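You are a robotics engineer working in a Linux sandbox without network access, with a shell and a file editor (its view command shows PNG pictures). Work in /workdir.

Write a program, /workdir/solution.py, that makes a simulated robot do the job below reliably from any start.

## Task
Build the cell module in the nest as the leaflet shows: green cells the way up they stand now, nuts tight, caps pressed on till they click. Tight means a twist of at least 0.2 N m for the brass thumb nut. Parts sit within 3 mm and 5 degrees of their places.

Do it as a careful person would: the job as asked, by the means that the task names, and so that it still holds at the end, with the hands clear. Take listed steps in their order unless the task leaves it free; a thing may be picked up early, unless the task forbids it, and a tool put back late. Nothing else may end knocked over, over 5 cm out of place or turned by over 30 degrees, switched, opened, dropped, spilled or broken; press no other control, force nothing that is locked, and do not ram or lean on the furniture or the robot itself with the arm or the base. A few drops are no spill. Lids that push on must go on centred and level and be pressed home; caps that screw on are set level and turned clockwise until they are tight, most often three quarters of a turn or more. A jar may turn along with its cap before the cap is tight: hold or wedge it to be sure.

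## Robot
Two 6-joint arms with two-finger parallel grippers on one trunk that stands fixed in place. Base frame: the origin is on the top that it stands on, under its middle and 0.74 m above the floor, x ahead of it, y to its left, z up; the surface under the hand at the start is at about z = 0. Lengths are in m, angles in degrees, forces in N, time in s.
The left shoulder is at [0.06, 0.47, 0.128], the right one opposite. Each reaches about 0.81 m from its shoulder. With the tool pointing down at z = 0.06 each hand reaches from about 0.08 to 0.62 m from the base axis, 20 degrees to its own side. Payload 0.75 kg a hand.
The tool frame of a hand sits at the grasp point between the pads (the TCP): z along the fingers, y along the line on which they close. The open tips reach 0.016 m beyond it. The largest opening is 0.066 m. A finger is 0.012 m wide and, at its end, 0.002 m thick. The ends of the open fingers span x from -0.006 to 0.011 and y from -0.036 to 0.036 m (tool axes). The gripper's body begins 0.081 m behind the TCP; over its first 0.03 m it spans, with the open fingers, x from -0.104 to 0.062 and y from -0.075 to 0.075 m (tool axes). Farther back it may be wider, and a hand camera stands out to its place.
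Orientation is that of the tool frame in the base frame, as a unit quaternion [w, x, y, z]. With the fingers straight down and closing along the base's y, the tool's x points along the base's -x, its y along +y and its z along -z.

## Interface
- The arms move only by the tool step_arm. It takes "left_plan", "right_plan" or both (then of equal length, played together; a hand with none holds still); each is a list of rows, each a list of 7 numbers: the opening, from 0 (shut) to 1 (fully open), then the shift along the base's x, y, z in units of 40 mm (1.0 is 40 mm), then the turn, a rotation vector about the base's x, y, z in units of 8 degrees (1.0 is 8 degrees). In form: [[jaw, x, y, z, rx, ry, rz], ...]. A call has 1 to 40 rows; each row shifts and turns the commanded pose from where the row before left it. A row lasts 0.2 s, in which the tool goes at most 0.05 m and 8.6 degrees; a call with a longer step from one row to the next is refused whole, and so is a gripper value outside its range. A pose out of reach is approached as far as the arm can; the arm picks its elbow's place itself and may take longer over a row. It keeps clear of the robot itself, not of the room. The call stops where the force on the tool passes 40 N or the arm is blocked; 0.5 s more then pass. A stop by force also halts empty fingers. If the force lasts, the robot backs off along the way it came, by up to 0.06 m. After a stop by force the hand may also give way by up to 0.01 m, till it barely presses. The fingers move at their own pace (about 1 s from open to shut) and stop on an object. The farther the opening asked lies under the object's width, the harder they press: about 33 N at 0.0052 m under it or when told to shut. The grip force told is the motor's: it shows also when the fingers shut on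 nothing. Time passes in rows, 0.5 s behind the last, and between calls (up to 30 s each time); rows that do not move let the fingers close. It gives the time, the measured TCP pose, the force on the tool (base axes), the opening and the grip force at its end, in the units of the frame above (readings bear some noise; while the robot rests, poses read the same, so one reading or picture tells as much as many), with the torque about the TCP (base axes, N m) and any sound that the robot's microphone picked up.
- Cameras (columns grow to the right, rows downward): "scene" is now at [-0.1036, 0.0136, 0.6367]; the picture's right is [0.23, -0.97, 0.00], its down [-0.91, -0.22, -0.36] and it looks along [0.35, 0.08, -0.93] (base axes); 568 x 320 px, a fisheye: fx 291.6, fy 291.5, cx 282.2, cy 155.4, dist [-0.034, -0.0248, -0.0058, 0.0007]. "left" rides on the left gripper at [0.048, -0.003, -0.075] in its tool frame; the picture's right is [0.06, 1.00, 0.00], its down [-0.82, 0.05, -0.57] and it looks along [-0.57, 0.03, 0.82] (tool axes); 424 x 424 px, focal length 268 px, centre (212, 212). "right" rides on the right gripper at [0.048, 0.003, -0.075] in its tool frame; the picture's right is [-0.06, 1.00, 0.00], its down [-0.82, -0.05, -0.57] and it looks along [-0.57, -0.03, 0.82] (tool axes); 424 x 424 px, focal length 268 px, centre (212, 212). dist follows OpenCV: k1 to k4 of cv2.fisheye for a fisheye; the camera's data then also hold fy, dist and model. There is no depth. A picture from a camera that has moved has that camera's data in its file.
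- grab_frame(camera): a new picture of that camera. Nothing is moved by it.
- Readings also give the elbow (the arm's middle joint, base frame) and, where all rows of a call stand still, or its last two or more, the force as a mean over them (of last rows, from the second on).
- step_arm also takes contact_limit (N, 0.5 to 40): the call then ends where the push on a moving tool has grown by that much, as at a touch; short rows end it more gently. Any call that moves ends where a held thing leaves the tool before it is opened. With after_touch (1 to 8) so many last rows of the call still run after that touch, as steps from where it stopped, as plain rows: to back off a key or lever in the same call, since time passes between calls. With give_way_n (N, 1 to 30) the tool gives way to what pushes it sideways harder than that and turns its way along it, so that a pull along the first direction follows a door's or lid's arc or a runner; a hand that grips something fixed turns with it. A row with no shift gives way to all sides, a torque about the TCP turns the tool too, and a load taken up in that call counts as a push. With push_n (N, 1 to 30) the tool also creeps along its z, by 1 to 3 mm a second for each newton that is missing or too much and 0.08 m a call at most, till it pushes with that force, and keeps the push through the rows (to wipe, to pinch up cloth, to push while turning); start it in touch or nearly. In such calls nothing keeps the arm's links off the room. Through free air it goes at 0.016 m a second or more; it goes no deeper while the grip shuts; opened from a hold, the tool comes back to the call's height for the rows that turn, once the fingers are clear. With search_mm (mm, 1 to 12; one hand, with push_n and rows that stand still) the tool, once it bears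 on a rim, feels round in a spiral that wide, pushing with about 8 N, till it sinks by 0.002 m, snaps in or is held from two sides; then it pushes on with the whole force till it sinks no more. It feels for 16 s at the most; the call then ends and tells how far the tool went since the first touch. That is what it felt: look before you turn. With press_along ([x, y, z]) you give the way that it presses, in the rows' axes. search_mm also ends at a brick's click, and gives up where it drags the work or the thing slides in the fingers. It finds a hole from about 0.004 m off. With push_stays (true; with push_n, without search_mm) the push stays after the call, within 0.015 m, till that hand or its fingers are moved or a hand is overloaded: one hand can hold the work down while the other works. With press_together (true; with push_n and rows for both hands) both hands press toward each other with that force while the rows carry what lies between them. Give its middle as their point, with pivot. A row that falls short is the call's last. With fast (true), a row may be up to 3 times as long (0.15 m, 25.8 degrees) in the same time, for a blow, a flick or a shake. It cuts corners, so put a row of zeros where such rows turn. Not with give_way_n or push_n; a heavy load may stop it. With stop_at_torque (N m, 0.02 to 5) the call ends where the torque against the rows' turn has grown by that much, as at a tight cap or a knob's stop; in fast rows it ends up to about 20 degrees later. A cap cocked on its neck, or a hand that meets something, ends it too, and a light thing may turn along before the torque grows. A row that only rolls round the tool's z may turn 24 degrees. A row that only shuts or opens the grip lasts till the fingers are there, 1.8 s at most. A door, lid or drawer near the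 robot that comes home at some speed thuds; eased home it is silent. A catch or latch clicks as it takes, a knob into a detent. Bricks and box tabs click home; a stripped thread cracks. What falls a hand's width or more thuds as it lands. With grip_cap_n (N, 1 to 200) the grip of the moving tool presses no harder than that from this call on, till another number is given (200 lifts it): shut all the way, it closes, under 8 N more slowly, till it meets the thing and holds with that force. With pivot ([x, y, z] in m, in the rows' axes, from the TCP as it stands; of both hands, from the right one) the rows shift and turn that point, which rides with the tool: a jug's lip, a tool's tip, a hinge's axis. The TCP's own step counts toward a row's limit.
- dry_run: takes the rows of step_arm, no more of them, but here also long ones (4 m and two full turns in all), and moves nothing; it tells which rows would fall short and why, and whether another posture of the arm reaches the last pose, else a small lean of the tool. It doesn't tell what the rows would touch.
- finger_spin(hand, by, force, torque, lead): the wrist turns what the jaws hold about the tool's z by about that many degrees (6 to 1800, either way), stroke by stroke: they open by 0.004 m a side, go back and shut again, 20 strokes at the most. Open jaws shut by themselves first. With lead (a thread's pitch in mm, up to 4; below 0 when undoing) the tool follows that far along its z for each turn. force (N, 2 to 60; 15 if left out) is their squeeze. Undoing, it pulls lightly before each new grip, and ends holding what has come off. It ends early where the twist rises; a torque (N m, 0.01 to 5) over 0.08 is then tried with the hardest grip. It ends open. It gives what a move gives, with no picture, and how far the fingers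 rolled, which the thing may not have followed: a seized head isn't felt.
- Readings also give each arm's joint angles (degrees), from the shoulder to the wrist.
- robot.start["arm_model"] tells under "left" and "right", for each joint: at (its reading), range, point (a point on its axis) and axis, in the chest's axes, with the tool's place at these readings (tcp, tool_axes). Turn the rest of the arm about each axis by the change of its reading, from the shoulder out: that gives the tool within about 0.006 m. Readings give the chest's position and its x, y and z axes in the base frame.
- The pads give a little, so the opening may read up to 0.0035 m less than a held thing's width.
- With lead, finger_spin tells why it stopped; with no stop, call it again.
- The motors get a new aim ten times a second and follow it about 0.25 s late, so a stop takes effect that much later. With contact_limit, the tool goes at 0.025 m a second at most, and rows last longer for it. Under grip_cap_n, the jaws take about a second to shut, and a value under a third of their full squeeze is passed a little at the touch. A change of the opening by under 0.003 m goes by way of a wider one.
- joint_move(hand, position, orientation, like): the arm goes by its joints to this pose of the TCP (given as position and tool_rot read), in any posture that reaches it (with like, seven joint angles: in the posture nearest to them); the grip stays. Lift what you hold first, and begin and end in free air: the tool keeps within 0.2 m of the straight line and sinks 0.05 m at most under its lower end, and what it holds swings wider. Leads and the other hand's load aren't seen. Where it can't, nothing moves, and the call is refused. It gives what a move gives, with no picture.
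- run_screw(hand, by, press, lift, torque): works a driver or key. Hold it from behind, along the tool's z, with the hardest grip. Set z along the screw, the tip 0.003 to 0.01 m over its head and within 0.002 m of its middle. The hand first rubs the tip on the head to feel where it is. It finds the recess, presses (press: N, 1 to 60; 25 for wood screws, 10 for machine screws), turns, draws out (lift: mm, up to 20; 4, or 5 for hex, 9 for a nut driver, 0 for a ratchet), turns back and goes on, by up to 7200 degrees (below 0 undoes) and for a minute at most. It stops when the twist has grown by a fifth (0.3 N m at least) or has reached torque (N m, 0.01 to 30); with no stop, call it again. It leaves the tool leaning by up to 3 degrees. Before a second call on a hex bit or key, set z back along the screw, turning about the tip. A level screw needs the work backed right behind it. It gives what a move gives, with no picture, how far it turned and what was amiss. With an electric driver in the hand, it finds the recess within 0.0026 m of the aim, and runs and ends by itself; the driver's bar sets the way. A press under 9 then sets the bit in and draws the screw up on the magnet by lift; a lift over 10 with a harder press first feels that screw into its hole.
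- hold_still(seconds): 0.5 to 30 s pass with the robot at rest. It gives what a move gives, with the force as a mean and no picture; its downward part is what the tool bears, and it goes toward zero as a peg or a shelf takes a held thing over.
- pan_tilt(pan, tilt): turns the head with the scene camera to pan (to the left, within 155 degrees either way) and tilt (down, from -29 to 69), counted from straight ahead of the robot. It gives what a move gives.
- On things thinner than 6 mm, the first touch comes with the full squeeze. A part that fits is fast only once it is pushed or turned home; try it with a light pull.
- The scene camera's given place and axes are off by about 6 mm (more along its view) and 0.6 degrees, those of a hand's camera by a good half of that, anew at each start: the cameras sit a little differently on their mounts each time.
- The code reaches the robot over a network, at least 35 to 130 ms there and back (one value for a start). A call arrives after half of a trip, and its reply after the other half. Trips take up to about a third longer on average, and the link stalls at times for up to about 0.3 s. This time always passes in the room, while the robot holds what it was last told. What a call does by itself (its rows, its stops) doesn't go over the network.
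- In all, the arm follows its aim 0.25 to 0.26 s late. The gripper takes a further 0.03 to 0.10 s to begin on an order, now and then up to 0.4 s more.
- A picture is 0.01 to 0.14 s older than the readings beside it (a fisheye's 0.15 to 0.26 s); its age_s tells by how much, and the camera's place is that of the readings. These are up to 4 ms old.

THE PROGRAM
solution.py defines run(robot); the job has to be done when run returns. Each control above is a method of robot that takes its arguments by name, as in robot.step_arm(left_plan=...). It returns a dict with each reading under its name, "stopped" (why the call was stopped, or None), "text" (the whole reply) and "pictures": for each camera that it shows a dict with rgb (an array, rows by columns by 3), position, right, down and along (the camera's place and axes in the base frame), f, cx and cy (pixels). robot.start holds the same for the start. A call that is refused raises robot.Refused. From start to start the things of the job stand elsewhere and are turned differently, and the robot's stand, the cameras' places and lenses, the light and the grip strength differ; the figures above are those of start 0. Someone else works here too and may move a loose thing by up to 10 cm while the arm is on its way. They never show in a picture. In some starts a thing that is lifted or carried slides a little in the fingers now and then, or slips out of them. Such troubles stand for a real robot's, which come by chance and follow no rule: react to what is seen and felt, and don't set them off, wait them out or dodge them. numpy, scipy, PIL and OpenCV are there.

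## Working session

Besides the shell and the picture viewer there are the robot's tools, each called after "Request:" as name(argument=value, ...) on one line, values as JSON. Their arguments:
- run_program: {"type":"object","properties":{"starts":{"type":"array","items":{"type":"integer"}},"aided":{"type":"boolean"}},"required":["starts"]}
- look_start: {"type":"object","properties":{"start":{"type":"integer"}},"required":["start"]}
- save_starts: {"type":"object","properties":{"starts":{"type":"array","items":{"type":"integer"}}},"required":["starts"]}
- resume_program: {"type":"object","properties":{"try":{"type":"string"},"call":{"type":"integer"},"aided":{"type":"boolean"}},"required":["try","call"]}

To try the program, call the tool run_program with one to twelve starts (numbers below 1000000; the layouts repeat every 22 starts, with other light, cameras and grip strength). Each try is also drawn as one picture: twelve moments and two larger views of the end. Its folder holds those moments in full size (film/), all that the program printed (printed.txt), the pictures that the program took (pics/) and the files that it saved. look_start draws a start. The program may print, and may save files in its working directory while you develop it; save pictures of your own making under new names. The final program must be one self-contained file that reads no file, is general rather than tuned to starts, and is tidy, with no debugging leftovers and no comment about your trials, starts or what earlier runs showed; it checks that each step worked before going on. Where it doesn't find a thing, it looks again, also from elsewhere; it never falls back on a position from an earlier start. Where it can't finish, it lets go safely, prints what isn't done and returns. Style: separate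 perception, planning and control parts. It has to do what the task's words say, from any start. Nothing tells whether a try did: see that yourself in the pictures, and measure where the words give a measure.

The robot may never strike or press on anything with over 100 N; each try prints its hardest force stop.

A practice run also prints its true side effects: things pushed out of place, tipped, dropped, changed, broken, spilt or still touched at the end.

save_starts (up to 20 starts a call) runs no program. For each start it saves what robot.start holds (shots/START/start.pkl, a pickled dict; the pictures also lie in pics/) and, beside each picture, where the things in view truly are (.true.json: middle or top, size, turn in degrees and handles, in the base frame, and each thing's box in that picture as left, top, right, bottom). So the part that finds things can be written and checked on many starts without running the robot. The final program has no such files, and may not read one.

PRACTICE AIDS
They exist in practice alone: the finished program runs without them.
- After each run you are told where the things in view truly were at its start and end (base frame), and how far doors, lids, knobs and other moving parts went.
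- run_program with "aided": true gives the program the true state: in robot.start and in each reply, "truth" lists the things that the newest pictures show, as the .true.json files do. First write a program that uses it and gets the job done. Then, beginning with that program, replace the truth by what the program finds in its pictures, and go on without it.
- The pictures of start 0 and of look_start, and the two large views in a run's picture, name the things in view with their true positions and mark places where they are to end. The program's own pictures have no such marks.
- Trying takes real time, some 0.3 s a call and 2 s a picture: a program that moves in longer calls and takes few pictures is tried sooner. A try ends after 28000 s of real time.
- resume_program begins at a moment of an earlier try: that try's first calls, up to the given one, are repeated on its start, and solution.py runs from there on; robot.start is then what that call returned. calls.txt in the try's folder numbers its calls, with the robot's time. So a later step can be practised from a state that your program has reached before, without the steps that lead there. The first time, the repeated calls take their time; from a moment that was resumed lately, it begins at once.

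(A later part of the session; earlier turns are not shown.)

Request:
run_program(starts=[0,1,2,3,4,5,6,7,8,9,10,11], aided=true)

```text
start 0: the program ran to its end; ended at 70 s after 67 calls; force stops 0; side effects: none; picture: runs/008_start0/film.png
truly, at the start (base frame, m): black cell carrier middle [0.093, -0.21, 0.042], turned 77.0 degrees; green battery cell middle [0.562, 0.168, 0.033], turned 51.0 degrees; green battery cell middle [0.473, 0.251, 0.033], turned 120.0 degrees; green battery cell middle [0.124, 0.194, 0.033], turned 103.0 degrees; green battery cell middle [0.46, 0.194, 0.033], turned -31.0 degrees; green battery cell middle [0.254, 0.252, 0.033], turned 150.0 degrees; green battery cell middle [0.294, 0.361, 0.033], turned 69.0 degrees; green battery cell middle [0.506, 0.172, 0.033], turned 167.0 degrees; green battery cell middle [0.177, 0.201, 0.033], turned -159.0 degrees; green battery cell middle [0.112, 0.243, 0.033], turned -80.0 degrees; green battery cell middle [0.279, 0.412, 0.033], turned 82.0 degrees; green battery cell middle [0.212, -0.04, 0.033], turned 7.0 degrees; green battery cell middle [0.138, 0.095, 0.033], turned 58.0 degrees; black top plate middle [0.398, -0.355, 0.009], turned 76.0 degrees; aluminium busbar middle [0.341, -0.331, 0.016], turned 6.0 degrees; copper busbar middle [0.387, 0.039, 0.022], turned 94.0 degrees
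truly, at the end (base frame, m): black cell carrier middle [0.093, -0.21, 0.042], turned 77.0 degrees; green battery cell middle [0.562, 0.168, 0.033], turned 51.0 degrees; green battery cell middle [0.473, 0.251, 0.033], turned 120.0 degrees; green battery cell middle [0.124, 0.194, 0.033], turned 103.0 degrees; green battery cell middle [0.46, 0.194, 0.033], turned -31.0 degrees; green battery cell middle [0.254, 0.252, 0.033], turned 150.0 degrees; green battery cell middle [0.294, 0.361, 0.033], turned 69.0 degrees; green battery cell middle [0.506, 0.172, 0.033], turned 167.0 degrees; green battery cell middle [0.177, 0.201, 0.033], turned -159.0 degrees; green battery cell middle [0.112, 0.243, 0.033], turned -80.0 degrees; green battery cell middle [0.279, 0.412, 0.033], turned 82.0 degrees; green battery cell middle [0.212, -0.04, 0.033], turned 7.0 degrees; green battery cell middle [0.138, 0.095, 0.033], turned 58.0 degrees; black top plate middle [0.398, -0.355, 0.009], turned 76.0 degrees; aluminium busbar middle [0.341, -0.331, 0.016], turned 6.0 degrees; copper busbar middle [0.387, 0.039, 0.022], turned 94.0 degrees
70.0 2.399686609 2

start 1: the program ran to its end; ended at 68 s after 67 calls; force stops 0; side effects: none; picture: runs/008_start1/film.png
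truly, at the start (base frame, m): black cell carrier middle [0.143, -0.121, 0.042], turned 132.0 degrees; green battery cell middle [0.201, 0.065, 0.033], turned -137.0 degrees; green battery cell middle [0.453, 0.21, 0.033], turned 90.0 degrees; green battery cell middle [0.435, 0.281, 0.033], turned 5.0 degrees; green battery cell middle [0.49, 0.178, 0.033], turned -32.0 degrees; green battery cell middle [0.157, 0.144, 0.033], turned 141.0 degrees; green battery cell middle [0.548, 0.218, 0.033], turned -25.0 degrees; green battery cell middle [0.16, 0.053, 0.033], turned -56.0 degrees; green battery cell middle [0.235, 0.168, 0.033], turned 67.0 degrees; green battery cell middle [0.369, 0.143, 0.033], turned 157.0 degrees; green battery cell middle [0.335, 0.404, 0.033], turned 35.0 degrees; green battery cell middle [0.49, 0.221, 0.033], turned -5.0 degrees; green battery cell middle [0.3, 0.36, 0.033], turned -81.0 degrees; black top plate middle [0.342, -0.382, 0.009], turned -52.0 degrees; aluminium busbar middle [0.34, -0.157, 0.017], turned -71.0 degrees; copper busbar middle [0.431, 0.031, 0.025], turned -90.0 degrees
truly, at the end (base frame, m): black cell carrier middle [0.143, -0.121, 0.042], turned 132.0 degrees; green battery cell middle [0.201, 0.065, 0.033], turned -137.0 degrees; green battery cell middle [0.453, 0.21, 0.033], turned 90.0 degrees; green battery cell middle [0.435, 0.281, 0.033], turned 5.0 degrees; green battery cell middle [0.49, 0.178, 0.033], turned -32.0 degrees; green battery cell middle [0.157, 0.144, 0.033], turned 141.0 degrees; green battery cell middle [0.548, 0.218, 0.033], turned -25.0 degrees; green battery cell middle [0.16, 0.053, 0.033], turned -56.0 degrees; green battery cell middle [0.235, 0.168, 0.033], turned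 67.0 degrees; green battery cell middle [0.369, 0.143, 0.033], turned 157.0 degrees; green battery cell middle [0.335, 0.404, 0.033], turned 35.0 degrees; green battery cell middle [0.49, 0.221, 0.033], turned -5.0 degrees; green battery cell middle [0.3, 0.36, 0.033], turned -81.0 degrees; black top plate middle [0.342, -0.382, 0.009], turned -52.0 degrees; aluminium busbar middle [0.34, -0.157, 0.017], turned -71.0 degrees; copper busbar middle [0.431, 0.031, 0.025], turned -90.0 degrees
67.8 1.934877448 2

start 2: the program ran to its end; ended at 67 s after 67 calls; force stops 0; side effects: none; picture: runs/008_start2/film.png
truly, at the start (base frame, m): black cell carrier middle [0.275, -0.401, 0.042], turned 96.0 degrees; green battery cell middle [0.288, 0.084, 0.033], turned -84.0 degrees; green battery cell middle [0.535, 0.188, 0.033], turned 128.0 degrees; green battery cell middle [0.189, 0.144, 0.033], turned -55.0 degrees; green battery cell middle [0.14, -0.095, 0.033], turned 16.0 degrees; green battery cell middle [0.288, 0.358, 0.009], turned 15.0 degrees; green battery cell middle [0.218, 0.303, 0.033], turned -112.0 degrees; green battery cell middle [0.496, 0.052, 0.033], turned -126.0 degrees; green battery cell middle [0.16, 0.095, 0.033], turned 77.0 degrees; green battery cell middle [0.509, 0.279, 0.033], turned -10.0 degrees; green battery cell middle [0.434, 0.221, 0.033], turned -161.0 degrees; green battery cell middle [0.488, -0.05, 0.033], turned 71.0 degrees; green battery cell middle [0.248, 0.351, 0.033], turned -94.0 degrees; black top plate middle [0.426, -0.32, 0.009], turned -71.0 degrees; aluminium busbar middle [0.394, -0.255, 0.021], turned -15.0 degrees; copper busbar middle [0.376, -0.134, 0.017], turned 46.0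 degrees
truly, at the end (base frame, m): black cell carrier middle [0.275, -0.401, 0.042], turned 96.0 degrees; green battery cell middle [0.288, 0.084, 0.033], turned -84.0 degrees; green battery cell middle [0.535, 0.188, 0.033], turned 128.0 degrees; green battery cell middle [0.189, 0.144, 0.033], turned -55.0 degrees; green battery cell middle [0.14, -0.095, 0.033], turned 16.0 degrees; green battery cell middle [0.288, 0.358, 0.009], turned 15.0 degrees; green battery cell middle [0.218, 0.303, 0.033], turned -112.0 degrees; green battery cell middle [0.496, 0.052, 0.033], turned -126.0 degrees; green battery cell middle [0.16, 0.095, 0.033], turned 77.0 degrees; green battery cell middle [0.509, 0.279, 0.033], turned -10.0 degrees; green battery cell middle [0.434, 0.221, 0.033], turned -161.0 degrees; green battery cell middle [0.488, -0.05, 0.033], turned 71.0 degrees; green battery cell middle [0.248, 0.351, 0.033], turned -94.0 degrees; black top plate middle [0.426, -0.32, 0.009], turned -71.0 degrees; aluminium busbar middle [0.394, -0.255, 0.021], turned -15.0 degrees; copper busbar middle [0.376, -0.134, 0.017], turned 46.0 degrees
66.7 2.443823734 2

start 3: the program ran to its end; ended at 69 s after 67 calls; force stops 0; side effects: none; picture: runs/008_start3/film.png
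truly, at the start (base frame, m): black cell carrier middle [0.312, -0.268, 0.042], turned -87.0 degrees; green battery cell middle [0.143, 0.09, 0.033], turned -117.0 degrees; green battery cell middle [0.456, 0.247, 0.033], turned 112.0 degrees; green battery cell middle [0.113, 0.235, 0.033], turned -32.0 degrees; green battery cell middle [0.161, -0.005, 0.033], turned -54.0 degrees; green battery cell middle [0.152, 0.25, 0.033], turned -168.0 degrees; green battery cell middle [0.21, 0.127, 0.033], turned 86.0 degrees; green battery cell middle [0.335, 0.234, 0.038], turned -37.0 degrees; green battery cell middle [0.433, 0.175, 0.033], turned 6.0 degrees; green battery cell middle [0.185, 0.211, 0.033], turned 96.0 degrees; green battery cell middle [0.365, 0.408, 0.033], turned -129.0 degrees; green battery cell middle [0.225, 0.347, 0.033], turned -153.0 degrees; green battery cell middle [0.488, 0.01, 0.033], turned 96.0 degrees; black top plate middle [0.193, -0.173, 0.009], turned 110.0 degrees; aluminium busbar middle [0.344, 0.095, 0.022], turned 74.0 degrees; copper busbar middle [0.388, -0.1, 0.017], turned 84.0 degrees
truly, at the end (base frame, m): black cell carrier middle [0.312, -0.268, 0.042], turned -87.0 degrees; green battery cell middle [0.143, 0.09, 0.033], turned -117.0 degrees; green battery cell middle [0.456, 0.247, 0.033], turned 112.0 degrees; green battery cell middle [0.113, 0.235, 0.033], turned -32.0 degrees; green battery cell middle [0.161, -0.005, 0.033], turned -54.0 degrees; green battery cell middle [0.152, 0.25, 0.033], turned -168.0 degrees; green battery cell middle [0.21, 0.127, 0.033], turned 86.0 degrees; green battery cell middle [0.335, 0.234, 0.038], turned -37.0 degrees; green battery cell middle [0.433, 0.175,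 0.033], turned 6.0 degrees; green battery cell middle [0.185, 0.211, 0.033], turned 96.0 degrees; green battery cell middle [0.365, 0.408, 0.033], turned -129.0 degrees; green battery cell middle [0.225, 0.347, 0.033], turned -153.0 degrees; green battery cell middle [0.488, 0.01, 0.033], turned 96.0 degrees; black top plate middle [0.193, -0.173, 0.009], turned 110.0 degrees; aluminium busbar middle [0.344, 0.095, 0.022], turned 74.0 degrees; copper busbar middle [0.388, -0.1, 0.017], turned 84.0 degrees
68.9 2.37614949 2

start 4: the program ran to its end; ended at 70 s after 67 calls; force stops 0; side effects: none; picture: runs/008_start4/film.png
truly, at the start (base frame, m): black cell carrier middle [0.206, -0.23, 0.042], turned 1.0 degrees; green battery cell middle [0.34, 0.413, 0.033], turned 32.0 degrees; green battery cell middle [0.453, 0.209, 0.033], turned 100.0 degrees; green battery cell middle [0.448, 0.289, 0.009], turned -91.0 degrees; green battery cell middle [0.389, 0.405, 0.033], turned 24.0 degrees; green battery cell middle [0.12, 0.196, 0.033], turned -83.0 degrees; green battery cell middle [0.483, 0.132, 0.033], turned 11.0 degrees; green battery cell middle [0.194, 0.258, 0.033], turned 134.0 degrees; green battery cell middle [0.381, 0.111, 0.015], turned 1.0 degrees; green battery cell middle [0.514, 0.307, 0.033], turned -51.0 degrees; green battery cell middle [0.22, 0.436, 0.033], turned 116.0 degrees; green battery cell middle [0.156, -0.049, 0.033], turned -162.0 degrees; green battery cell middle [0.499, 0.222, 0.033], turned -75.0 degrees; black top plate middle [0.439, -0.289, 0.009], turned -77.0 degrees; aluminium busbar middle [0.373, -0.063, 0.017], turned -88.0 degrees; copper busbar middle [0.227, 0.139, 0.02],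 turned 78.0 degrees
truly, at the end (base frame, m): black cell carrier middle [0.206, -0.23, 0.042], turned 1.0 degrees; green battery cell middle [0.34, 0.413, 0.033], turned 32.0 degrees; green battery cell middle [0.453, 0.209, 0.033], turned 100.0 degrees; green battery cell middle [0.448, 0.289, 0.009], turned -91.0 degrees; green battery cell middle [0.389, 0.405, 0.033], turned 24.0 degrees; green battery cell middle [0.12, 0.196, 0.033], turned -83.0 degrees; green battery cell middle [0.483, 0.132, 0.033], turned 11.0 degrees; green battery cell middle [0.194, 0.258, 0.033], turned 134.0 degrees; green battery cell middle [0.381, 0.111, 0.015], turned 1.0 degrees; green battery cell middle [0.514, 0.307, 0.033], turned -51.0 degrees; green battery cell middle [0.22, 0.436, 0.033], turned 116.0 degrees; green battery cell middle [0.156, -0.049, 0.033], turned -162.0 degrees; green battery cell middle [0.499, 0.222, 0.033], turned -75.0 degrees; black top plate middle [0.439, -0.289, 0.009], turned -77.0 degrees; aluminium busbar middle [0.373, -0.063, 0.017], turned -88.0 degrees; copper busbar middle [0.227, 0.139, 0.02], turned 78.0 degrees
70.0 2.332456757 2

start 5: the program ran to its end; ended at 67 s after 67 calls; force stops 0; side effects: none; picture: runs/008_start5/film.png
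truly, at the start (base frame, m): black cell carrier middle [0.112, -0.245, 0.042], turned -6.0 degrees; green battery cell middle [0.163, -0.067, 0.033], turned -161.0 degrees; green battery cell middle [0.078, 0.093, 0.033], turned -24.0 degrees; green battery cell middle [0.202, 0.383, 0.033], turned 102.0 degrees; green battery cell middle [0.279, 0.339, 0.033], turned -16.0 degrees; green battery cell middle [0.391, 0.19, 0.033], turned 14.0 degrees; green battery cell middle [0.406, 0.104, 0.033], turned -89.0 degrees; green battery cell middle [0.415, 0.263, 0.033], turned 15.0 degrees; green battery cell middle [0.434, 0.166, 0.033], turned 33.0 degrees; green battery cell middle [0.142, 0.34, 0.033], turned 72.0 degrees; green battery cell middle [0.035, 0.288, 0.033], turned -21.0 degrees; green battery cell middle [0.159, 0.086, 0.033], turned 150.0 degrees; green battery cell middle [0.127, 0.135, 0.033], turned 65.0 degrees; black top plate middle [0.278, -0.376, 0.009], turned -86.0 degrees; aluminium busbar middle [0.313, -0.314, 0.018], turned 123.0 degrees; copper busbar middle [0.438, -0.026, 0.011], turned -85.0 degrees
truly, at the end (base frame, m): black cell carrier middle [0.112, -0.245, 0.042], turned -6.0 degrees; green battery cell middle [0.163, -0.067, 0.033], turned -161.0 degrees; green battery cell middle [0.078, 0.093, 0.033], turned -24.0 degrees; green battery cell middle [0.202, 0.383, 0.033], turned 102.0 degrees; green battery cell middle [0.279, 0.339, 0.033], turned -16.0 degrees; green battery cell middle [0.391, 0.19, 0.033], turned 14.0 degrees; green battery cell middle [0.406, 0.104, 0.033], turned -89.0 degrees; green battery cell middle [0.415, 0.263, 0.033], turned 15.0 degrees; green battery cell middle [0.434, 0.166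, 0.033], turned 33.0 degrees; green battery cell middle [0.142, 0.34, 0.033], turned 72.0 degrees; green battery cell middle [0.035, 0.288, 0.033], turned -21.0 degrees; green battery cell middle [0.159, 0.086, 0.033], turned 150.0 degrees; green battery cell middle [0.127, 0.135, 0.033], turned 65.0 degrees; black top plate middle [0.278, -0.376, 0.009], turned -86.0 degrees; aluminium busbar middle [0.313, -0.314, 0.018], turned 123.0 degrees; copper busbar middle [0.438, -0.026, 0.011], turned -85.0 degrees
67.4 2.394415265 2

start 6: the program ran to its end; ended at 69 s after 67 calls; force stops 0; side effects: none; picture: runs/008_start6/film.png
truly, at the start (base frame, m): black cell carrier middle [0.216, -0.25, 0.042], turned 24.0 degrees; green battery cell middle [0.364, 0.425, 0.033], turned 90.0 degrees; green battery cell middle [0.222, 0.184, 0.033], turned 57.0 degrees; green battery cell middle [0.15, 0.247, 0.033], turned -33.0 degrees; green battery cell middle [0.157, -0.064, 0.033], turned -71.0 degrees; green battery cell middle [0.295, 0.139, 0.033], turned 151.0 degrees; green battery cell middle [0.481, 0.148, 0.033], turned -77.0 degrees; green battery cell middle [0.21, 0.038, 0.033], turned 53.0 degrees; green battery cell middle [0.239, 0.374, 0.033], turned 19.0 degrees; green battery cell middle [0.265, 0.426, 0.033], turned -141.0 degrees; green battery cell middle [0.223, 0.322, 0.033], turned -60.0 degrees; green battery cell middle [0.425, 0.158, 0.033], turned -172.0 degrees; green battery cell middle [0.477, -0.08, 0.033], turned 136.0 degrees; black top plate middle [0.414, -0.302, 0.009], turned -115.0 degrees; aluminium busbar middle [0.388, -0.199, 0.016], turned -34.0 degrees; copper busbar middle [0.481, 0.299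, 0.011], turned 45.0 degrees
truly, at the end (base frame, m): black cell carrier middle [0.216, -0.25, 0.042], turned 24.0 degrees; green battery cell middle [0.364, 0.425, 0.033], turned 90.0 degrees; green battery cell middle [0.222, 0.184, 0.033], turned 57.0 degrees; green battery cell middle [0.15, 0.247, 0.033], turned -33.0 degrees; green battery cell middle [0.157, -0.064, 0.033], turned -71.0 degrees; green battery cell middle [0.295, 0.139, 0.033], turned 151.0 degrees; green battery cell middle [0.481, 0.148, 0.033], turned -77.0 degrees; green battery cell middle [0.21, 0.038, 0.033], turned 53.0 degrees; green battery cell middle [0.239, 0.374, 0.033], turned 19.0 degrees; green battery cell middle [0.265, 0.426, 0.033], turned -141.0 degrees; green battery cell middle [0.223, 0.322, 0.033], turned -60.0 degrees; green battery cell middle [0.425, 0.158, 0.033], turned -172.0 degrees; green battery cell middle [0.477, -0.08, 0.033], turned 136.0 degrees; black top plate middle [0.414, -0.302, 0.009], turned -115.0 degrees; aluminium busbar middle [0.388, -0.199, 0.016], turned -34.0 degrees; copper busbar middle [0.481, 0.299, 0.011], turned 45.0 degrees
68.8 2.614971188 2

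start 7: the program ran to its end; ended at 67 s after 67 calls; force stops 0; side effects: none; picture: runs/008_start7/film.png
truly, at the start (base frame, m): black cell carrier middle [0.137, -0.181, 0.042], turned 103.0 degrees; green battery cell middle [0.498, 0.07, 0.033], turned -91.0 degrees; green battery cell middle [0.483, 0.176, 0.033], turned -89.0 degrees; green battery cell middle [0.207, -0.038, 0.033], turned 150.0 degrees; green battery cell middle [0.394, 0.12, 0.015], turned 7.0 degrees; green battery cell middle [0.172, 0.408, 0.033], turned 30.0 degrees; green battery cell middle [0.327, 0.411, 0.033], turned 108.0 degrees; green battery cell middle [0.277, 0.384, 0.033], turned 141.0 degrees; green battery cell middle [0.304, 0.14, 0.033], turned 42.0 degrees; green battery cell middle [0.538, 0.236, 0.033], turned 127.0 degrees; green battery cell middle [0.224, 0.274, 0.033], turned -151.0 degrees; green battery cell middle [0.451, 0.313, 0.033], turned -36.0 degrees; green battery cell middle [0.132, 0.195, 0.033], turned -127.0 degrees; black top plate middle [0.343, -0.284, 0.009], turned -111.0 degrees; aluminium busbar middle [0.324, -0.223, 0.019], turned 165.0 degrees; copper busbar middle [0.454, 0.035, 0.015], turned -87.0 degrees
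truly, at the end (base frame, m): black cell carrier middle [0.137, -0.181, 0.042], turned 103.0 degrees; green battery cell middle [0.498, 0.07, 0.033], turned -91.0 degrees; green battery cell middle [0.483, 0.176, 0.033], turned -89.0 degrees; green battery cell middle [0.207, -0.038, 0.033], turned 150.0 degrees; green battery cell middle [0.394, 0.12, 0.015], turned 7.0 degrees; green battery cell middle [0.172, 0.408, 0.033], turned 30.0 degrees; green battery cell middle [0.327, 0.411, 0.033], turned 108.0 degrees; green battery cell middle [0.277, 0.384, 0.033], turned 141.0 degrees; green battery cell middle [0.304, 0.14, 0.033], turned 42.0 degrees; green battery cell middle [0.538, 0.236, 0.033], turned 127.0 degrees; green battery cell middle [0.224, 0.274, 0.033], turned -151.0 degrees; green battery cell middle [0.451, 0.313, 0.033], turned -36.0 degrees; green battery cell middle [0.132, 0.195, 0.033], turned -127.0 degrees; black top plate middle [0.343, -0.284, 0.009], turned -111.0 degrees; aluminium busbar middle [0.324, -0.223, 0.019], turned 165.0 degrees; copper busbar middle [0.454, 0.035, 0.015], turned -87.0 degrees
66.6 1.898457444 2

start 8: the program ran to its end; ended at 67 s after 67 calls; force stops 0; side effects: none; picture: runs/008_start8/film.png
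truly, at the start (base frame, m): black cell carrier middle [0.155, -0.309, 0.042], turned 160.0 degrees; green battery cell middle [0.453, 0.195, 0.033], turned -46.0 degrees; green battery cell middle [0.187, 0.146, 0.033], turned -180.0 degrees; green battery cell middle [0.499, 0.288, 0.033], turned -142.0 degrees; green battery cell middle [0.269, 0.146, 0.033], turned -158.0 degrees; green battery cell middle [0.118, 0.238, 0.033], turned -127.0 degrees; green battery cell middle [0.19, 0.233, 0.033], turned -43.0 degrees; green battery cell middle [0.182, -0.012, 0.033], turned 14.0 degrees; green battery cell middle [0.211, 0.387, 0.033], turned 166.0 degrees; green battery cell middle [0.199, 0.278, 0.033], turned 32.0 degrees; green battery cell middle [0.454, 0.155, 0.033], turned -99.0 degrees; green battery cell middle [0.333, 0.407, 0.033], turned -3.0 degrees; green battery cell middle [0.188, 0.336, 0.033], turned -31.0 degrees; black top plate middle [0.388, -0.364, 0.009], turned -92.0 degrees; aluminium busbar middle [0.283, -0.179, 0.011], turned 115.0 degrees; copper busbar middle [0.41, 0.001, 0.023], turned -174.0 degrees
truly, at the end (base frame, m): black cell carrier middle [0.155, -0.309, 0.042], turned 160.0 degrees; green battery cell middle [0.453, 0.195, 0.033], turned -46.0 degrees; green battery cell middle [0.187, 0.146, 0.033], turned -180.0 degrees; green battery cell middle [0.499, 0.288, 0.033], turned -142.0 degrees; green battery cell middle [0.269, 0.146, 0.033], turned -158.0 degrees; green battery cell middle [0.118, 0.238, 0.033], turned -127.0 degrees; green battery cell middle [0.19, 0.233, 0.033], turned -43.0 degrees; green battery cell middle [0.182, -0.012, 0.033], turned 14.0 degrees; green battery cell middle [0.211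, 0.387, 0.033], turned 166.0 degrees; green battery cell middle [0.199, 0.278, 0.033], turned 32.0 degrees; green battery cell middle [0.454, 0.155, 0.033], turned -99.0 degrees; green battery cell middle [0.333, 0.407, 0.033], turned -3.0 degrees; green battery cell middle [0.188, 0.336, 0.033], turned -31.0 degrees; black top plate middle [0.388, -0.364, 0.009], turned -92.0 degrees; aluminium busbar middle [0.283, -0.179, 0.011], turned 115.0 degrees; copper busbar middle [0.41, 0.001, 0.023], turned -174.0 degrees
67.2 2.228580632 2

start 9: the program ran to its end; ended at 70 s after 67 calls; force stops 0; side effects: none; picture: runs/008_start9/film.png
truly, at the start (base frame, m): black cell carrier middle [0.218, -0.28, 0.042], turned -81.0 degrees; green battery cell middle [0.132, 0.276, 0.033], turned -153.0 degrees; green battery cell middle [0.283, 0.134, 0.033], turned -161.0 degrees; green battery cell middle [0.157, 0.136, 0.033], turned -174.0 degrees; green battery cell middle [0.492, 0.055, 0.033], turned 145.0 degrees; green battery cell middle [0.231, 0.256, 0.033], turned 108.0 degrees; green battery cell middle [0.565, 0.281, 0.033], turned -159.0 degrees; green battery cell middle [0.496, 0.263, 0.033], turned -110.0 degrees; green battery cell middle [0.173, 0.35, 0.033], turned -72.0 degrees; green battery cell middle [0.217, 0.298, 0.033], turned -7.0 degrees; green battery cell middle [0.549, 0.151, 0.033], turned 52.0 degrees; green battery cell middle [0.213, -0.026, 0.033], turned 29.0 degrees; green battery cell middle [0.209, -0.092, 0.033], turned 51.0 degrees; black top plate middle [0.446, -0.345, 0.009], turned 120.0 degrees; aluminium busbar middle [0.432, -0.178, 0.011], turned 9.0 degrees; copper busbar middle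 [0.458, 0.122, 0.016], turned 6.0 degrees
truly, at the end (base frame, m): black cell carrier middle [0.218, -0.28, 0.042], turned -81.0 degrees; green battery cell middle [0.132, 0.276, 0.033], turned -153.0 degrees; green battery cell middle [0.283, 0.134, 0.033], turned -161.0 degrees; green battery cell middle [0.157, 0.136, 0.033], turned -174.0 degrees; green battery cell middle [0.492, 0.055, 0.033], turned 145.0 degrees; green battery cell middle [0.231, 0.256, 0.033], turned 108.0 degrees; green battery cell middle [0.565, 0.281, 0.033], turned -159.0 degrees; green battery cell middle [0.496, 0.263, 0.033], turned -110.0 degrees; green battery cell middle [0.173, 0.35, 0.033], turned -72.0 degrees; green battery cell middle [0.217, 0.298, 0.033], turned -7.0 degrees; green battery cell middle [0.549, 0.151, 0.033], turned 52.0 degrees; green battery cell middle [0.213, -0.026, 0.033], turned 29.0 degrees; green battery cell middle [0.209, -0.092, 0.033], turned 51.0 degrees; black top plate middle [0.446, -0.345, 0.009], turned 120.0 degrees; aluminium busbar middle [0.432, -0.178, 0.011], turned 9.0 degrees; copper busbar middle [0.458, 0.122, 0.016], turned 6.0 degrees
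69.6 2.379305655 2

start 10: the program ran to its end; ended at 70 s after 67 calls; force stops 0; side effects: none; picture: runs/008_start10/film.png
truly, at the start (base frame, m): black cell carrier middle [0.107, -0.285, 0.042], turned -101.0 degrees; green battery cell middle [0.314, 0.348, 0.009], turned 28.0 degrees; green battery cell middle [0.151, 0.118, 0.033], turned 62.0 degrees; green battery cell middle [0.384, 0.053, 0.033], turned 153.0 degrees; green battery cell middle [0.418, 0.196, 0.033], turned -95.0 degrees; green battery cell middle [0.103, 0.053, 0.033], turned 58.0 degrees; green battery cell middle [0.522, 0.164, 0.033], turned 4.0 degrees; green battery cell middle [0.209, -0.002, 0.033], turned 127.0 degrees; green battery cell middle [0.159, 0.184, 0.033], turned 28.0 degrees; green battery cell middle [0.229, 0.334, 0.033], turned -50.0 degrees; green battery cell middle [0.348, -0.013, 0.033], turned 63.0 degrees; green battery cell middle [0.502, 0.208, 0.033], turned -44.0 degrees; green battery cell middle [0.506, -0.075, 0.033], turned 16.0 degrees; black top plate middle [0.344, -0.339, 0.009], turned -19.0 degrees; aluminium busbar middle [0.291, -0.294, 0.021], turned 131.0 degrees; copper busbar middle [0.403, -0.065, 0.021], turned -26.0 degrees
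truly, at the end (base frame, m): black cell carrier middle [0.107, -0.285, 0.042], turned -101.0 degrees; green battery cell middle [0.314, 0.348, 0.009], turned 28.0 degrees; green battery cell middle [0.151, 0.118, 0.033], turned 62.0 degrees; green battery cell middle [0.384, 0.053, 0.033], turned 153.0 degrees; green battery cell middle [0.418, 0.196, 0.033], turned -95.0 degrees; green battery cell middle [0.103, 0.053, 0.033], turned 58.0 degrees; green battery cell middle [0.522, 0.164, 0.033], turned 4.0 degrees; green battery cell middle [0.209, -0.002, 0.033], turned 127.0 degrees; green battery cell middle [0.159, 0.184, 0.033], turned 28.0 degrees; green battery cell middle [0.229, 0.334, 0.033], turned -50.0 degrees; green battery cell middle [0.348, -0.013, 0.033], turned 63.0 degrees; green battery cell middle [0.502, 0.208, 0.033], turned -44.0 degrees; green battery cell middle [0.506, -0.075, 0.033], turned 16.0 degrees; black top plate middle [0.344, -0.339, 0.009], turned -19.0 degrees; aluminium busbar middle [0.291, -0.294, 0.021], turned 131.0 degrees; copper busbar middle [0.403, -0.065, 0.021], turned -26.0 degrees
70.4 2.370120959 2

start 11: the program ran to its end; ended at 67 s after 67 calls; force stops 0; side effects: none; picture: runs/008_start11/film.png
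truly, at the start (base frame, m): black cell carrier middle [0.245, -0.31, 0.042], turned -90.0 degrees; green battery cell middle [0.12, 0.157, 0.033], turned 19.0 degrees; green battery cell middle [0.139, -0.035, 0.033], turned -111.0 degrees; green battery cell middle [0.332, 0.392, 0.033], turned -179.0 degrees; green battery cell middle [0.392, 0.113, 0.033], turned 1.0 degrees; green battery cell middle [0.112, 0.207, 0.033], turned 168.0 degrees; green battery cell middle [0.327, 0.334, 0.033], turned 154.0 degrees; green battery cell middle [0.225, 0.404, 0.033], turned 116.0 degrees; green battery cell middle [0.104, 0.288, 0.033], turned -158.0 degrees; green battery cell middle [0.237, 0.089, 0.033], turned -19.0 degrees; green battery cell middle [0.465, 0.12, 0.033], turned -55.0 degrees; green battery cell middle [0.032, 0.087, 0.033], turned 139.0 degrees; green battery cell middle [0.387, 0.184, 0.033], turned 71.0 degrees; black top plate middle [0.39, -0.407, 0.009], turned -57.0 degrees; aluminium busbar middle [0.292, 0.012, 0.011], turned 90.0 degrees; copper busbar middle [0.161, 0.058, 0.02], turned 27.0 degrees
truly, at the end (base frame, m): black cell carrier middle [0.245, -0.31, 0.042], turned -90.0 degrees; green battery cell middle [0.12, 0.157, 0.033], turned 19.0 degrees; green battery cell middle [0.139, -0.035, 0.033], turned -111.0 degrees; green battery cell middle [0.332, 0.392, 0.033], turned -179.0 degrees; green battery cell middle [0.392, 0.113, 0.033], turned 1.0 degrees; green battery cell middle [0.112, 0.207, 0.033], turned 168.0 degrees; green battery cell middle [0.327, 0.334, 0.033], turned 154.0 degrees; green battery cell middle [0.225, 0.404, 0.033], turned 116.0 degrees; green battery cell middle [0.104, 0.288, 0.033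], turned -158.0 degrees; green battery cell middle [0.237, 0.089, 0.033], turned -19.0 degrees; green battery cell middle [0.465, 0.12, 0.033], turned -55.0 degrees; green battery cell middle [0.032, 0.087, 0.033], turned 139.0 degrees; green battery cell middle [0.387, 0.184, 0.033], turned 71.0 degrees; black top plate middle [0.39, -0.407, 0.009], turned -57.0 degrees; aluminium busbar middle [0.292, 0.012, 0.011], turned 90.0 degrees; copper busbar middle [0.161, 0.058, 0.02], turned 27.0 degrees
66.5 2.227839795 2
```

Request:
run_program(starts=[12,13,14,15,16,17,18,19], aided=true)

```text
start 12: the program ran to its end; ended at 72 s after 67 calls; force stops 0; side effects: none; picture: runs/009_start12/film.png
truly, at the start (base frame, m): black cell carrier middle [0.156, -0.241, 0.042], turned 179.0 degrees; green battery cell middle [0.102, 0.292, 0.033], turned 56.0 degrees; green battery cell middle [0.121, 0.146, 0.033], turned 141.0 degrees; green battery cell middle [0.529, 0.154, 0.033], turned 79.0 degrees; green battery cell middle [0.516, 0.08, 0.033], turned -17.0 degrees; green battery cell middle [0.514, 0.268, 0.033], turned 137.0 degrees; green battery cell middle [0.348, 0.364, 0.033], turned 35.0 degrees; green battery cell middle [0.39, 0.397, 0.033], turned 155.0 degrees; green battery cell middle [0.154, 0.068, 0.033], turned -6.0 degrees; green battery cell middle [0.531, 0.225, 0.033], turned 72.0 degrees; green battery cell middle [0.294, 0.301, 0.038], turned -99.0 degrees; green battery cell middle [0.503, 0.025, 0.033], turned -34.0 degrees; green battery cell middle [0.17, 0.393, 0.033], turned 123.0 degrees; black top plate middle [0.349, -0.266, 0.009], turned -77.0 degrees; aluminium busbar middle [0.428, 0.051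, 0.025], turned 113.0 degrees; copper busbar middle [0.328, -0.159, 0.017], turned 176.0 degrees
truly, at the end (base frame, m): black cell carrier middle [0.156, -0.241, 0.042], turned 179.0 degrees; green battery cell middle [0.102, 0.292, 0.033], turned 56.0 degrees; green battery cell middle [0.121, 0.146, 0.033], turned 141.0 degrees; green battery cell middle [0.529, 0.154, 0.033], turned 79.0 degrees; green battery cell middle [0.516, 0.08, 0.033], turned -17.0 degrees; green battery cell middle [0.514, 0.268, 0.033], turned 137.0 degrees; green battery cell middle [0.348, 0.364, 0.033], turned 35.0 degrees; green battery cell middle [0.39, 0.397, 0.033], turned 155.0 degrees; green battery cell middle [0.154, 0.068, 0.033], turned -6.0 degrees; green battery cell middle [0.531, 0.225, 0.033], turned 72.0 degrees; green battery cell middle [0.294, 0.301, 0.038], turned -99.0 degrees; green battery cell middle [0.503, 0.025, 0.033], turned -34.0 degrees; green battery cell middle [0.17, 0.393, 0.033], turned 123.0 degrees; black top plate middle [0.349, -0.266, 0.009], turned -77.0 degrees; aluminium busbar middle [0.428, 0.051, 0.025], turned 113.0 degrees; copper busbar middle [0.328, -0.159, 0.017], turned 176.0 degrees
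71.9 2.189252605 2

start 13: the program ran to its end; ended at 64 s after 67 calls; force stops 0; side effects: none; picture: runs/009_start13/film.png
truly, at the start (base frame, m): black cell carrier middle [0.172, -0.195, 0.042], turned -89.0 degrees; green battery cell middle [0.459, 0.411, 0.033], turned 164.0 degrees; green battery cell middle [0.488, 0.259, 0.033], turned 57.0 degrees; green battery cell middle [0.283, 0.488, 0.033], turned -171.0 degrees; green battery cell middle [0.099, 0.26, 0.033], turned -138.0 degrees; green battery cell middle [0.214, 0.261, 0.033], turned -20.0 degrees; green battery cell middle [0.137, 0.335, 0.033], turned -7.0 degrees; green battery cell middle [0.205, 0.038, 0.033], turned -51.0 degrees; green battery cell middle [0.207, 0.18, 0.033], turned 46.0 degrees; green battery cell middle [0.328, 0.519, 0.033], turned 15.0 degrees; green battery cell middle [0.423, 0.426, 0.033], turned -91.0 degrees; green battery cell middle [0.419, 0.279, 0.033], turned 80.0 degrees; green battery cell middle [0.225, 0.444, 0.033], turned -177.0 degrees; black top plate middle [0.454, -0.264, 0.009], turned 60.0 degrees; aluminium busbar middle [0.271, 0.068, 0.023], turned -80.0 degrees; copper busbar middle [0.465, 0.167, 0.014], turned -108.0 degrees
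truly, at the end (base frame, m): black cell carrier middle [0.172, -0.195, 0.042], turned -89.0 degrees; green battery cell middle [0.459, 0.411, 0.033], turned 164.0 degrees; green battery cell middle [0.488, 0.259, 0.033], turned 57.0 degrees; green battery cell middle [0.283, 0.488, 0.033], turned -171.0 degrees; green battery cell middle [0.099, 0.26, 0.033], turned -138.0 degrees; green battery cell middle [0.214, 0.261, 0.033], turned -20.0 degrees; green battery cell middle [0.137, 0.335, 0.033], turned -7.0 degrees; green battery cell middle [0.205, 0.038, 0.033], turned -51.0 degrees; green battery cell middle [0.207, 0.18, 0.033], turned 46.0 degrees; green battery cell middle [0.328, 0.519, 0.033], turned 15.0 degrees; green battery cell middle [0.423, 0.426, 0.033], turned -91.0 degrees; green battery cell middle [0.419, 0.279, 0.033], turned 80.0 degrees; green battery cell middle [0.225, 0.444, 0.033], turned -177.0 degrees; black top plate middle [0.454, -0.264, 0.009], turned 60.0 degrees; aluminium busbar middle [0.271, 0.068, 0.023], turned -80.0 degrees; copper busbar middle [0.465, 0.167, 0.014], turned -108.0 degrees
64.3 2.420455916 2

start 14: the program ran to its end; ended at 67 s after 67 calls; force stops 0; side effects: none; picture: runs/009_start14/film.png
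truly, at the start (base frame, m): black cell carrier middle [0.218, -0.272, 0.042], turned 0.0 degrees; green battery cell middle [0.528, 0.127, 0.033], turned -135.0 degrees; green battery cell middle [0.498, 0.21, 0.033], turned 102.0 degrees; green battery cell middle [0.106, 0.248, 0.033], turned -152.0 degrees; green battery cell middle [0.198, 0.24, 0.033], turned -129.0 degrees; green battery cell middle [0.092, 0.293, 0.033], turned -140.0 degrees; green battery cell middle [0.454, 0.216, 0.033], turned 18.0 degrees; green battery cell middle [0.166, 0.047, 0.033], turned 101.0 degrees; green battery cell middle [0.45, 0.284, 0.033], turned -80.0 degrees; green battery cell middle [0.214, 0.299, 0.033], turned -108.0 degrees; green battery cell middle [0.2, 0.128, 0.033], turned 45.0 degrees; green battery cell middle [0.389, 0.357, 0.033], turned 21.0 degrees; green battery cell middle [0.484, -0.015, 0.033], turned 7.0 degrees; black top plate middle [0.367, -0.263, 0.009], turned -86.0 degrees; aluminium busbar middle [0.441, -0.204, 0.011], turned 93.0 degrees; copper busbar middle [0.425, 0.074, 0.02], turned -17.0 degrees
truly, at the end (base frame, m): black cell carrier middle [0.218, -0.272, 0.042], turned 0.0 degrees; green battery cell middle [0.528, 0.127, 0.033], turned -135.0 degrees; green battery cell middle [0.498, 0.21, 0.033], turned 102.0 degrees; green battery cell middle [0.106, 0.248, 0.033], turned -152.0 degrees; green battery cell middle [0.198, 0.24, 0.033], turned -129.0 degrees; green battery cell middle [0.092, 0.293, 0.033], turned -140.0 degrees; green battery cell middle [0.454, 0.216, 0.033], turned 18.0 degrees; green battery cell middle [0.166, 0.047, 0.033], turned 101.0 degrees; green battery cell middle [0.45, 0.284, 0.033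], turned -80.0 degrees; green battery cell middle [0.214, 0.299, 0.033], turned -108.0 degrees; green battery cell middle [0.2, 0.128, 0.033], turned 45.0 degrees; green battery cell middle [0.389, 0.357, 0.033], turned 21.0 degrees; green battery cell middle [0.484, -0.015, 0.033], turned 7.0 degrees; black top plate middle [0.367, -0.263, 0.009], turned -86.0 degrees; aluminium busbar middle [0.441, -0.204, 0.011], turned 93.0 degrees; copper busbar middle [0.425, 0.074, 0.02], turned -17.0 degrees
67.4 2.245446619 2

start 15: the program ran to its end; ended at 71 s after 67 calls; force stops 0; side effects: none; picture: runs/009_start15/film.png
truly, at the start (base frame, m): black cell carrier middle [0.095, -0.232, 0.042], turned -121.0 degrees; green battery cell middle [0.179, 0.023, 0.033], turned -18.0 degrees; green battery cell middle [0.503, -0.072, 0.033], turned -164.0 degrees; green battery cell middle [0.227, 0.035, 0.033], turned -101.0 degrees; green battery cell middle [0.131, 0.122, 0.033], turned 135.0 degrees; green battery cell middle [0.209, -0.053, 0.033], turned -118.0 degrees; green battery cell middle [0.232, 0.336, 0.033], turned 5.0 degrees; green battery cell middle [0.478, 0.15, 0.033], turned -50.0 degrees; green battery cell middle [0.211, 0.187, 0.033], turned 102.0 degrees; green battery cell middle [0.482, 0.23, 0.033], turned -83.0 degrees; green battery cell middle [0.464, 0.086, 0.033], turned 75.0 degrees; green battery cell middle [0.11, 0.023, 0.033], turned 51.0 degrees; green battery cell middle [0.176, 0.065, 0.033], turned -177.0 degrees; black top plate middle [0.299, -0.348, 0.009], turned 7.0 degrees; aluminium busbar middle [0.334, -0.07, 0.024], turned 81.0 degrees; copper busbar middle [0.424, -0.051, 0.021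], turned -129.0 degrees
truly, at the end (base frame, m): black cell carrier middle [0.095, -0.232, 0.042], turned -121.0 degrees; green battery cell middle [0.179, 0.023, 0.033], turned -18.0 degrees; green battery cell middle [0.503, -0.072, 0.033], turned -164.0 degrees; green battery cell middle [0.227, 0.035, 0.033], turned -101.0 degrees; green battery cell middle [0.131, 0.122, 0.033], turned 135.0 degrees; green battery cell middle [0.209, -0.053, 0.033], turned -118.0 degrees; green battery cell middle [0.232, 0.336, 0.033], turned 5.0 degrees; green battery cell middle [0.478, 0.15, 0.033], turned -50.0 degrees; green battery cell middle [0.211, 0.187, 0.033], turned 102.0 degrees; green battery cell middle [0.482, 0.23, 0.033], turned -83.0 degrees; green battery cell middle [0.464, 0.086, 0.033], turned 75.0 degrees; green battery cell middle [0.11, 0.023, 0.033], turned 51.0 degrees; green battery cell middle [0.176, 0.065, 0.033], turned -177.0 degrees; black top plate middle [0.299, -0.348, 0.009], turned 7.0 degrees; aluminium busbar middle [0.334, -0.07, 0.024], turned 81.0 degrees; copper busbar middle [0.424, -0.051, 0.021], turned -129.0 degrees
70.6 2.2094349 2

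start 16: the program ran to its end; ended at 68 s after 67 calls; force stops 0; side effects: none; picture: runs/009_start16/film.png
truly, at the start (base frame, m): black cell carrier middle [0.306, -0.18, 0.042], turned -85.0 degrees; green battery cell middle [0.451, 0.295, 0.033], turned 55.0 degrees; green battery cell middle [0.214, 0.256, 0.033], turned 8.0 degrees; green battery cell middle [0.127, 0.341, 0.033], turned -84.0 degrees; green battery cell middle [0.205, 0.126, 0.033], turned -140.0 degrees; green battery cell middle [0.139, 0.208, 0.033], turned -26.0 degrees; green battery cell middle [0.489, 0.367, 0.033], turned 56.0 degrees; green battery cell middle [0.224, 0.533, 0.033], turned -72.0 degrees; green battery cell middle [0.251, 0.471, 0.033], turned -13.0 degrees; green battery cell middle [0.491, 0.105, 0.033], turned -65.0 degrees; green battery cell middle [0.502, 0.222, 0.033], turned -50.0 degrees; green battery cell middle [0.31, 0.243, 0.033], turned -157.0 degrees; green battery cell middle [0.194, 0.369, 0.033], turned -86.0 degrees; black top plate middle [0.39, -0.16, 0.009], turned -90.0 degrees; aluminium busbar middle [0.283, 0.06, 0.023], turned -82.0 degrees; copper busbar middle [0.467, -0.001, 0.014], turned 108.0 degrees
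truly, at the end (base frame, m): black cell carrier middle [0.306, -0.18, 0.042], turned -85.0 degrees; green battery cell middle [0.451, 0.295, 0.033], turned 55.0 degrees; green battery cell middle [0.214, 0.256, 0.033], turned 8.0 degrees; green battery cell middle [0.127, 0.341, 0.033], turned -84.0 degrees; green battery cell middle [0.205, 0.126, 0.033], turned -140.0 degrees; green battery cell middle [0.139, 0.208, 0.033], turned -26.0 degrees; green battery cell middle [0.489, 0.367, 0.033], turned 56.0 degrees; green battery cell middle [0.224, 0.533, 0.033], turned -72.0 degrees; green battery cell middle [0.251, 0.471, 0.033], turned -13.0 degrees; green battery cell middle [0.491, 0.105, 0.033], turned -65.0 degrees; green battery cell middle [0.502, 0.222, 0.033], turned -50.0 degrees; green battery cell middle [0.31, 0.243, 0.033], turned -157.0 degrees; green battery cell middle [0.194, 0.369, 0.033], turned -86.0 degrees; black top plate middle [0.39, -0.16, 0.009], turned -90.0 degrees; aluminium busbar middle [0.283, 0.06, 0.023], turned -82.0 degrees; copper busbar middle [0.467, -0.001, 0.014], turned 108.0 degrees
67.6 2.319296433 2

start 17: the program ran to its end; ended at 68 s after 67 calls; force stops 0; side effects: none; picture: runs/009_start17/film.png
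truly, at the start (base frame, m): black cell carrier middle [0.078, -0.149, 0.042], turned -141.0 degrees; green battery cell middle [0.438, 0.403, 0.033], turned 74.0 degrees; green battery cell middle [0.279, 0.512, 0.033], turned -32.0 degrees; green battery cell middle [0.105, 0.253, 0.009], turned 3.0 degrees; green battery cell middle [0.458, 0.357, 0.033], turned -94.0 degrees; green battery cell middle [0.15, 0.328, 0.033], turned -116.0 degrees; green battery cell middle [0.422, 0.301, 0.033], turned 135.0 degrees; green battery cell middle [0.396, 0.405, 0.033], turned -48.0 degrees; green battery cell middle [0.163, 0.167, 0.033], turned 9.0 degrees; green battery cell middle [0.181, 0.489, 0.033], turned 131.0 degrees; green battery cell middle [0.45, 0.154, 0.033], turned -77.0 degrees; green battery cell middle [0.091, 0.321, 0.033], turned -113.0 degrees; green battery cell middle [0.152, 0.282, 0.033], turned 148.0 degrees; black top plate middle [0.246, -0.296, 0.009], turned 109.0 degrees; aluminium busbar middle [0.299, 0.107, 0.008], turned 90.0 degrees; copper busbar middle [0.381, 0.131, 0.025], turned -90.0 degrees
truly, at the end (base frame, m): black cell carrier middle [0.078, -0.149, 0.042], turned -141.0 degrees; green battery cell middle [0.438, 0.403, 0.033], turned 74.0 degrees; green battery cell middle [0.279, 0.512, 0.033], turned -32.0 degrees; green battery cell middle [0.105, 0.253, 0.009], turned 3.0 degrees; green battery cell middle [0.458, 0.357, 0.033], turned -94.0 degrees; green battery cell middle [0.15, 0.328, 0.033], turned -116.0 degrees; green battery cell middle [0.422, 0.301, 0.033], turned 135.0 degrees; green battery cell middle [0.396, 0.405, 0.033], turned -48.0 degrees; green battery cell middle [0.163, 0.167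, 0.033], turned 9.0 degrees; green battery cell middle [0.181, 0.489, 0.033], turned 131.0 degrees; green battery cell middle [0.45, 0.154, 0.033], turned -77.0 degrees; green battery cell middle [0.091, 0.321, 0.033], turned -113.0 degrees; green battery cell middle [0.152, 0.282, 0.033], turned 148.0 degrees; black top plate middle [0.246, -0.296, 0.009], turned 109.0 degrees; aluminium busbar middle [0.299, 0.107, 0.008], turned 90.0 degrees; copper busbar middle [0.381, 0.131, 0.025], turned -90.0 degrees
67.6 2.202045786 2

start 18: the program ran to its end; ended at 69 s after 67 calls; force stops 0; side effects: none; picture: runs/009_start18/film.png
truly, at the start (base frame, m): black cell carrier middle [0.245, -0.17, 0.042], turned -101.0 degrees; green battery cell middle [0.346, 0.478, 0.033], turned -157.0 degrees; green battery cell middle [0.485, 0.152, 0.033], turned -111.0 degrees; green battery cell middle [0.489, 0.212, 0.033], turned 112.0 degrees; green battery cell middle [0.52, 0.382, 0.033], turned -96.0 degrees; green battery cell middle [0.136, 0.311, 0.033], turned 101.0 degrees; green battery cell middle [0.236, 0.463, 0.033], turned 128.0 degrees; green battery cell middle [0.059, 0.271, 0.033], turned -98.0 degrees; green battery cell middle [0.213, 0.197, 0.033], turned -115.0 degrees; green battery cell middle [0.207, 0.269, 0.033], turned -145.0 degrees; green battery cell middle [0.226, 0.512, 0.009], turned 103.0 degrees; green battery cell middle [0.351, 0.216, 0.009], turned 178.0 degrees; green battery cell middle [0.377, 0.292, 0.038], turned -9.0 degrees; black top plate middle [0.349, -0.185, 0.009], turned -93.0 degrees; aluminium busbar middle [0.453, 0.322, 0.011], turned -112.0 degrees; copper busbar middle [0.43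, 0.007, 0.017], turned -73.0 degrees
truly, at the end (base frame, m): black cell carrier middle [0.245, -0.17, 0.042], turned -101.0 degrees; green battery cell middle [0.346, 0.478, 0.033], turned -157.0 degrees; green battery cell middle [0.485, 0.152, 0.033], turned -111.0 degrees; green battery cell middle [0.489, 0.212, 0.033], turned 112.0 degrees; green battery cell middle [0.52, 0.382, 0.033], turned -96.0 degrees; green battery cell middle [0.136, 0.311, 0.033], turned 101.0 degrees; green battery cell middle [0.236, 0.463, 0.033], turned 128.0 degrees; green battery cell middle [0.059, 0.271, 0.033], turned -98.0 degrees; green battery cell middle [0.213, 0.197, 0.033], turned -115.0 degrees; green battery cell middle [0.207, 0.269, 0.033], turned -145.0 degrees; green battery cell middle [0.226, 0.512, 0.009], turned 103.0 degrees; green battery cell middle [0.351, 0.216, 0.009], turned 178.0 degrees; green battery cell middle [0.377, 0.292, 0.038], turned -9.0 degrees; black top plate middle [0.349, -0.185, 0.009], turned -93.0 degrees; aluminium busbar middle [0.453, 0.322, 0.011], turned -112.0 degrees; copper busbar middle [0.43, 0.007, 0.017], turned -73.0 degrees
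69.2 2.234716189 2

start 19: the program ran to its end; ended at 70 s after 67 calls; force stops 0; side effects: none; picture: runs/009_start19/film.png
truly, at the start (base frame, m): black cell carrier middle [0.093, -0.277, 0.042], turned -47.0 degrees; green battery cell middle [0.227, 0.257, 0.033], turned 166.0 degrees; green battery cell middle [0.081, 0.107, 0.033], turned 101.0 degrees; green battery cell middle [0.374, -0.042, 0.033], turned -103.0 degrees; green battery cell middle [0.33, 0.042, 0.033], turned 45.0 degrees; green battery cell middle [0.117, 0.045, 0.033], turned 125.0 degrees; green battery cell middle [0.168, 0.281, 0.033], turned 84.0 degrees; green battery cell middle [0.063, 0.205, 0.033], turned -155.0 degrees; green battery cell middle [0.266, 0.338, 0.033], turned 88.0 degrees; green battery cell middle [0.011, 0.1, 0.033], turned -24.0 degrees; green battery cell middle [0.431, 0.161, 0.033], turned 53.0 degrees; green battery cell middle [0.319, 0.179, 0.033], turned 68.0 degrees; green battery cell middle [0.116, 0.309, 0.033], turned 61.0 degrees; black top plate middle [0.338, -0.424, 0.009], turned 88.0 degrees; aluminium busbar middle [0.339, -0.384, 0.021], turned 152.0 degrees; copper busbar middle [0.267, -0.117, 0.02], turned -173.0 degrees
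truly, at the end (base frame, m): black cell carrier middle [0.093, -0.277, 0.042], turned -47.0 degrees; green battery cell middle [0.227, 0.257, 0.033], turned 166.0 degrees; green battery cell middle [0.081, 0.107, 0.033], turned 101.0 degrees; green battery cell middle [0.374, -0.042, 0.033], turned -103.0 degrees; green battery cell middle [0.33, 0.042, 0.033], turned 45.0 degrees; green battery cell middle [0.117, 0.045, 0.033], turned 125.0 degrees; green battery cell middle [0.168, 0.281, 0.033], turned 84.0 degrees; green battery cell middle [0.063, 0.205, 0.033], turned -155.0 degrees; green battery cell middle [0.266, 0.338, 0.033], turned 88.0 degrees; green battery cell middle [0.011, 0.1, 0.033], turned -24.0 degrees; green battery cell middle [0.431, 0.161, 0.033], turned 53.0 degrees; green battery cell middle [0.319, 0.179, 0.033], turned 68.0 degrees; green battery cell middle [0.116, 0.309, 0.033], turned 61.0 degrees; black top plate middle [0.338, -0.424, 0.009], turned 88.0 degrees; aluminium busbar middle [0.339, -0.384, 0.021], turned 152.0 degrees; copper busbar middle [0.267, -0.117, 0.02], turned -173.0 degrees
70.2 2.157876655 2
```

```bash
ls -d /workdir/runs/009*
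```

```text
/workdir/runs/009_start12
/workdir/runs/009_start13
/workdir/runs/009_start14
/workdir/runs/009_start15
/workdir/runs/009_start16
/workdir/runs/009_start17
/workdir/runs/009_start18
/workdir/runs/009_start19
```

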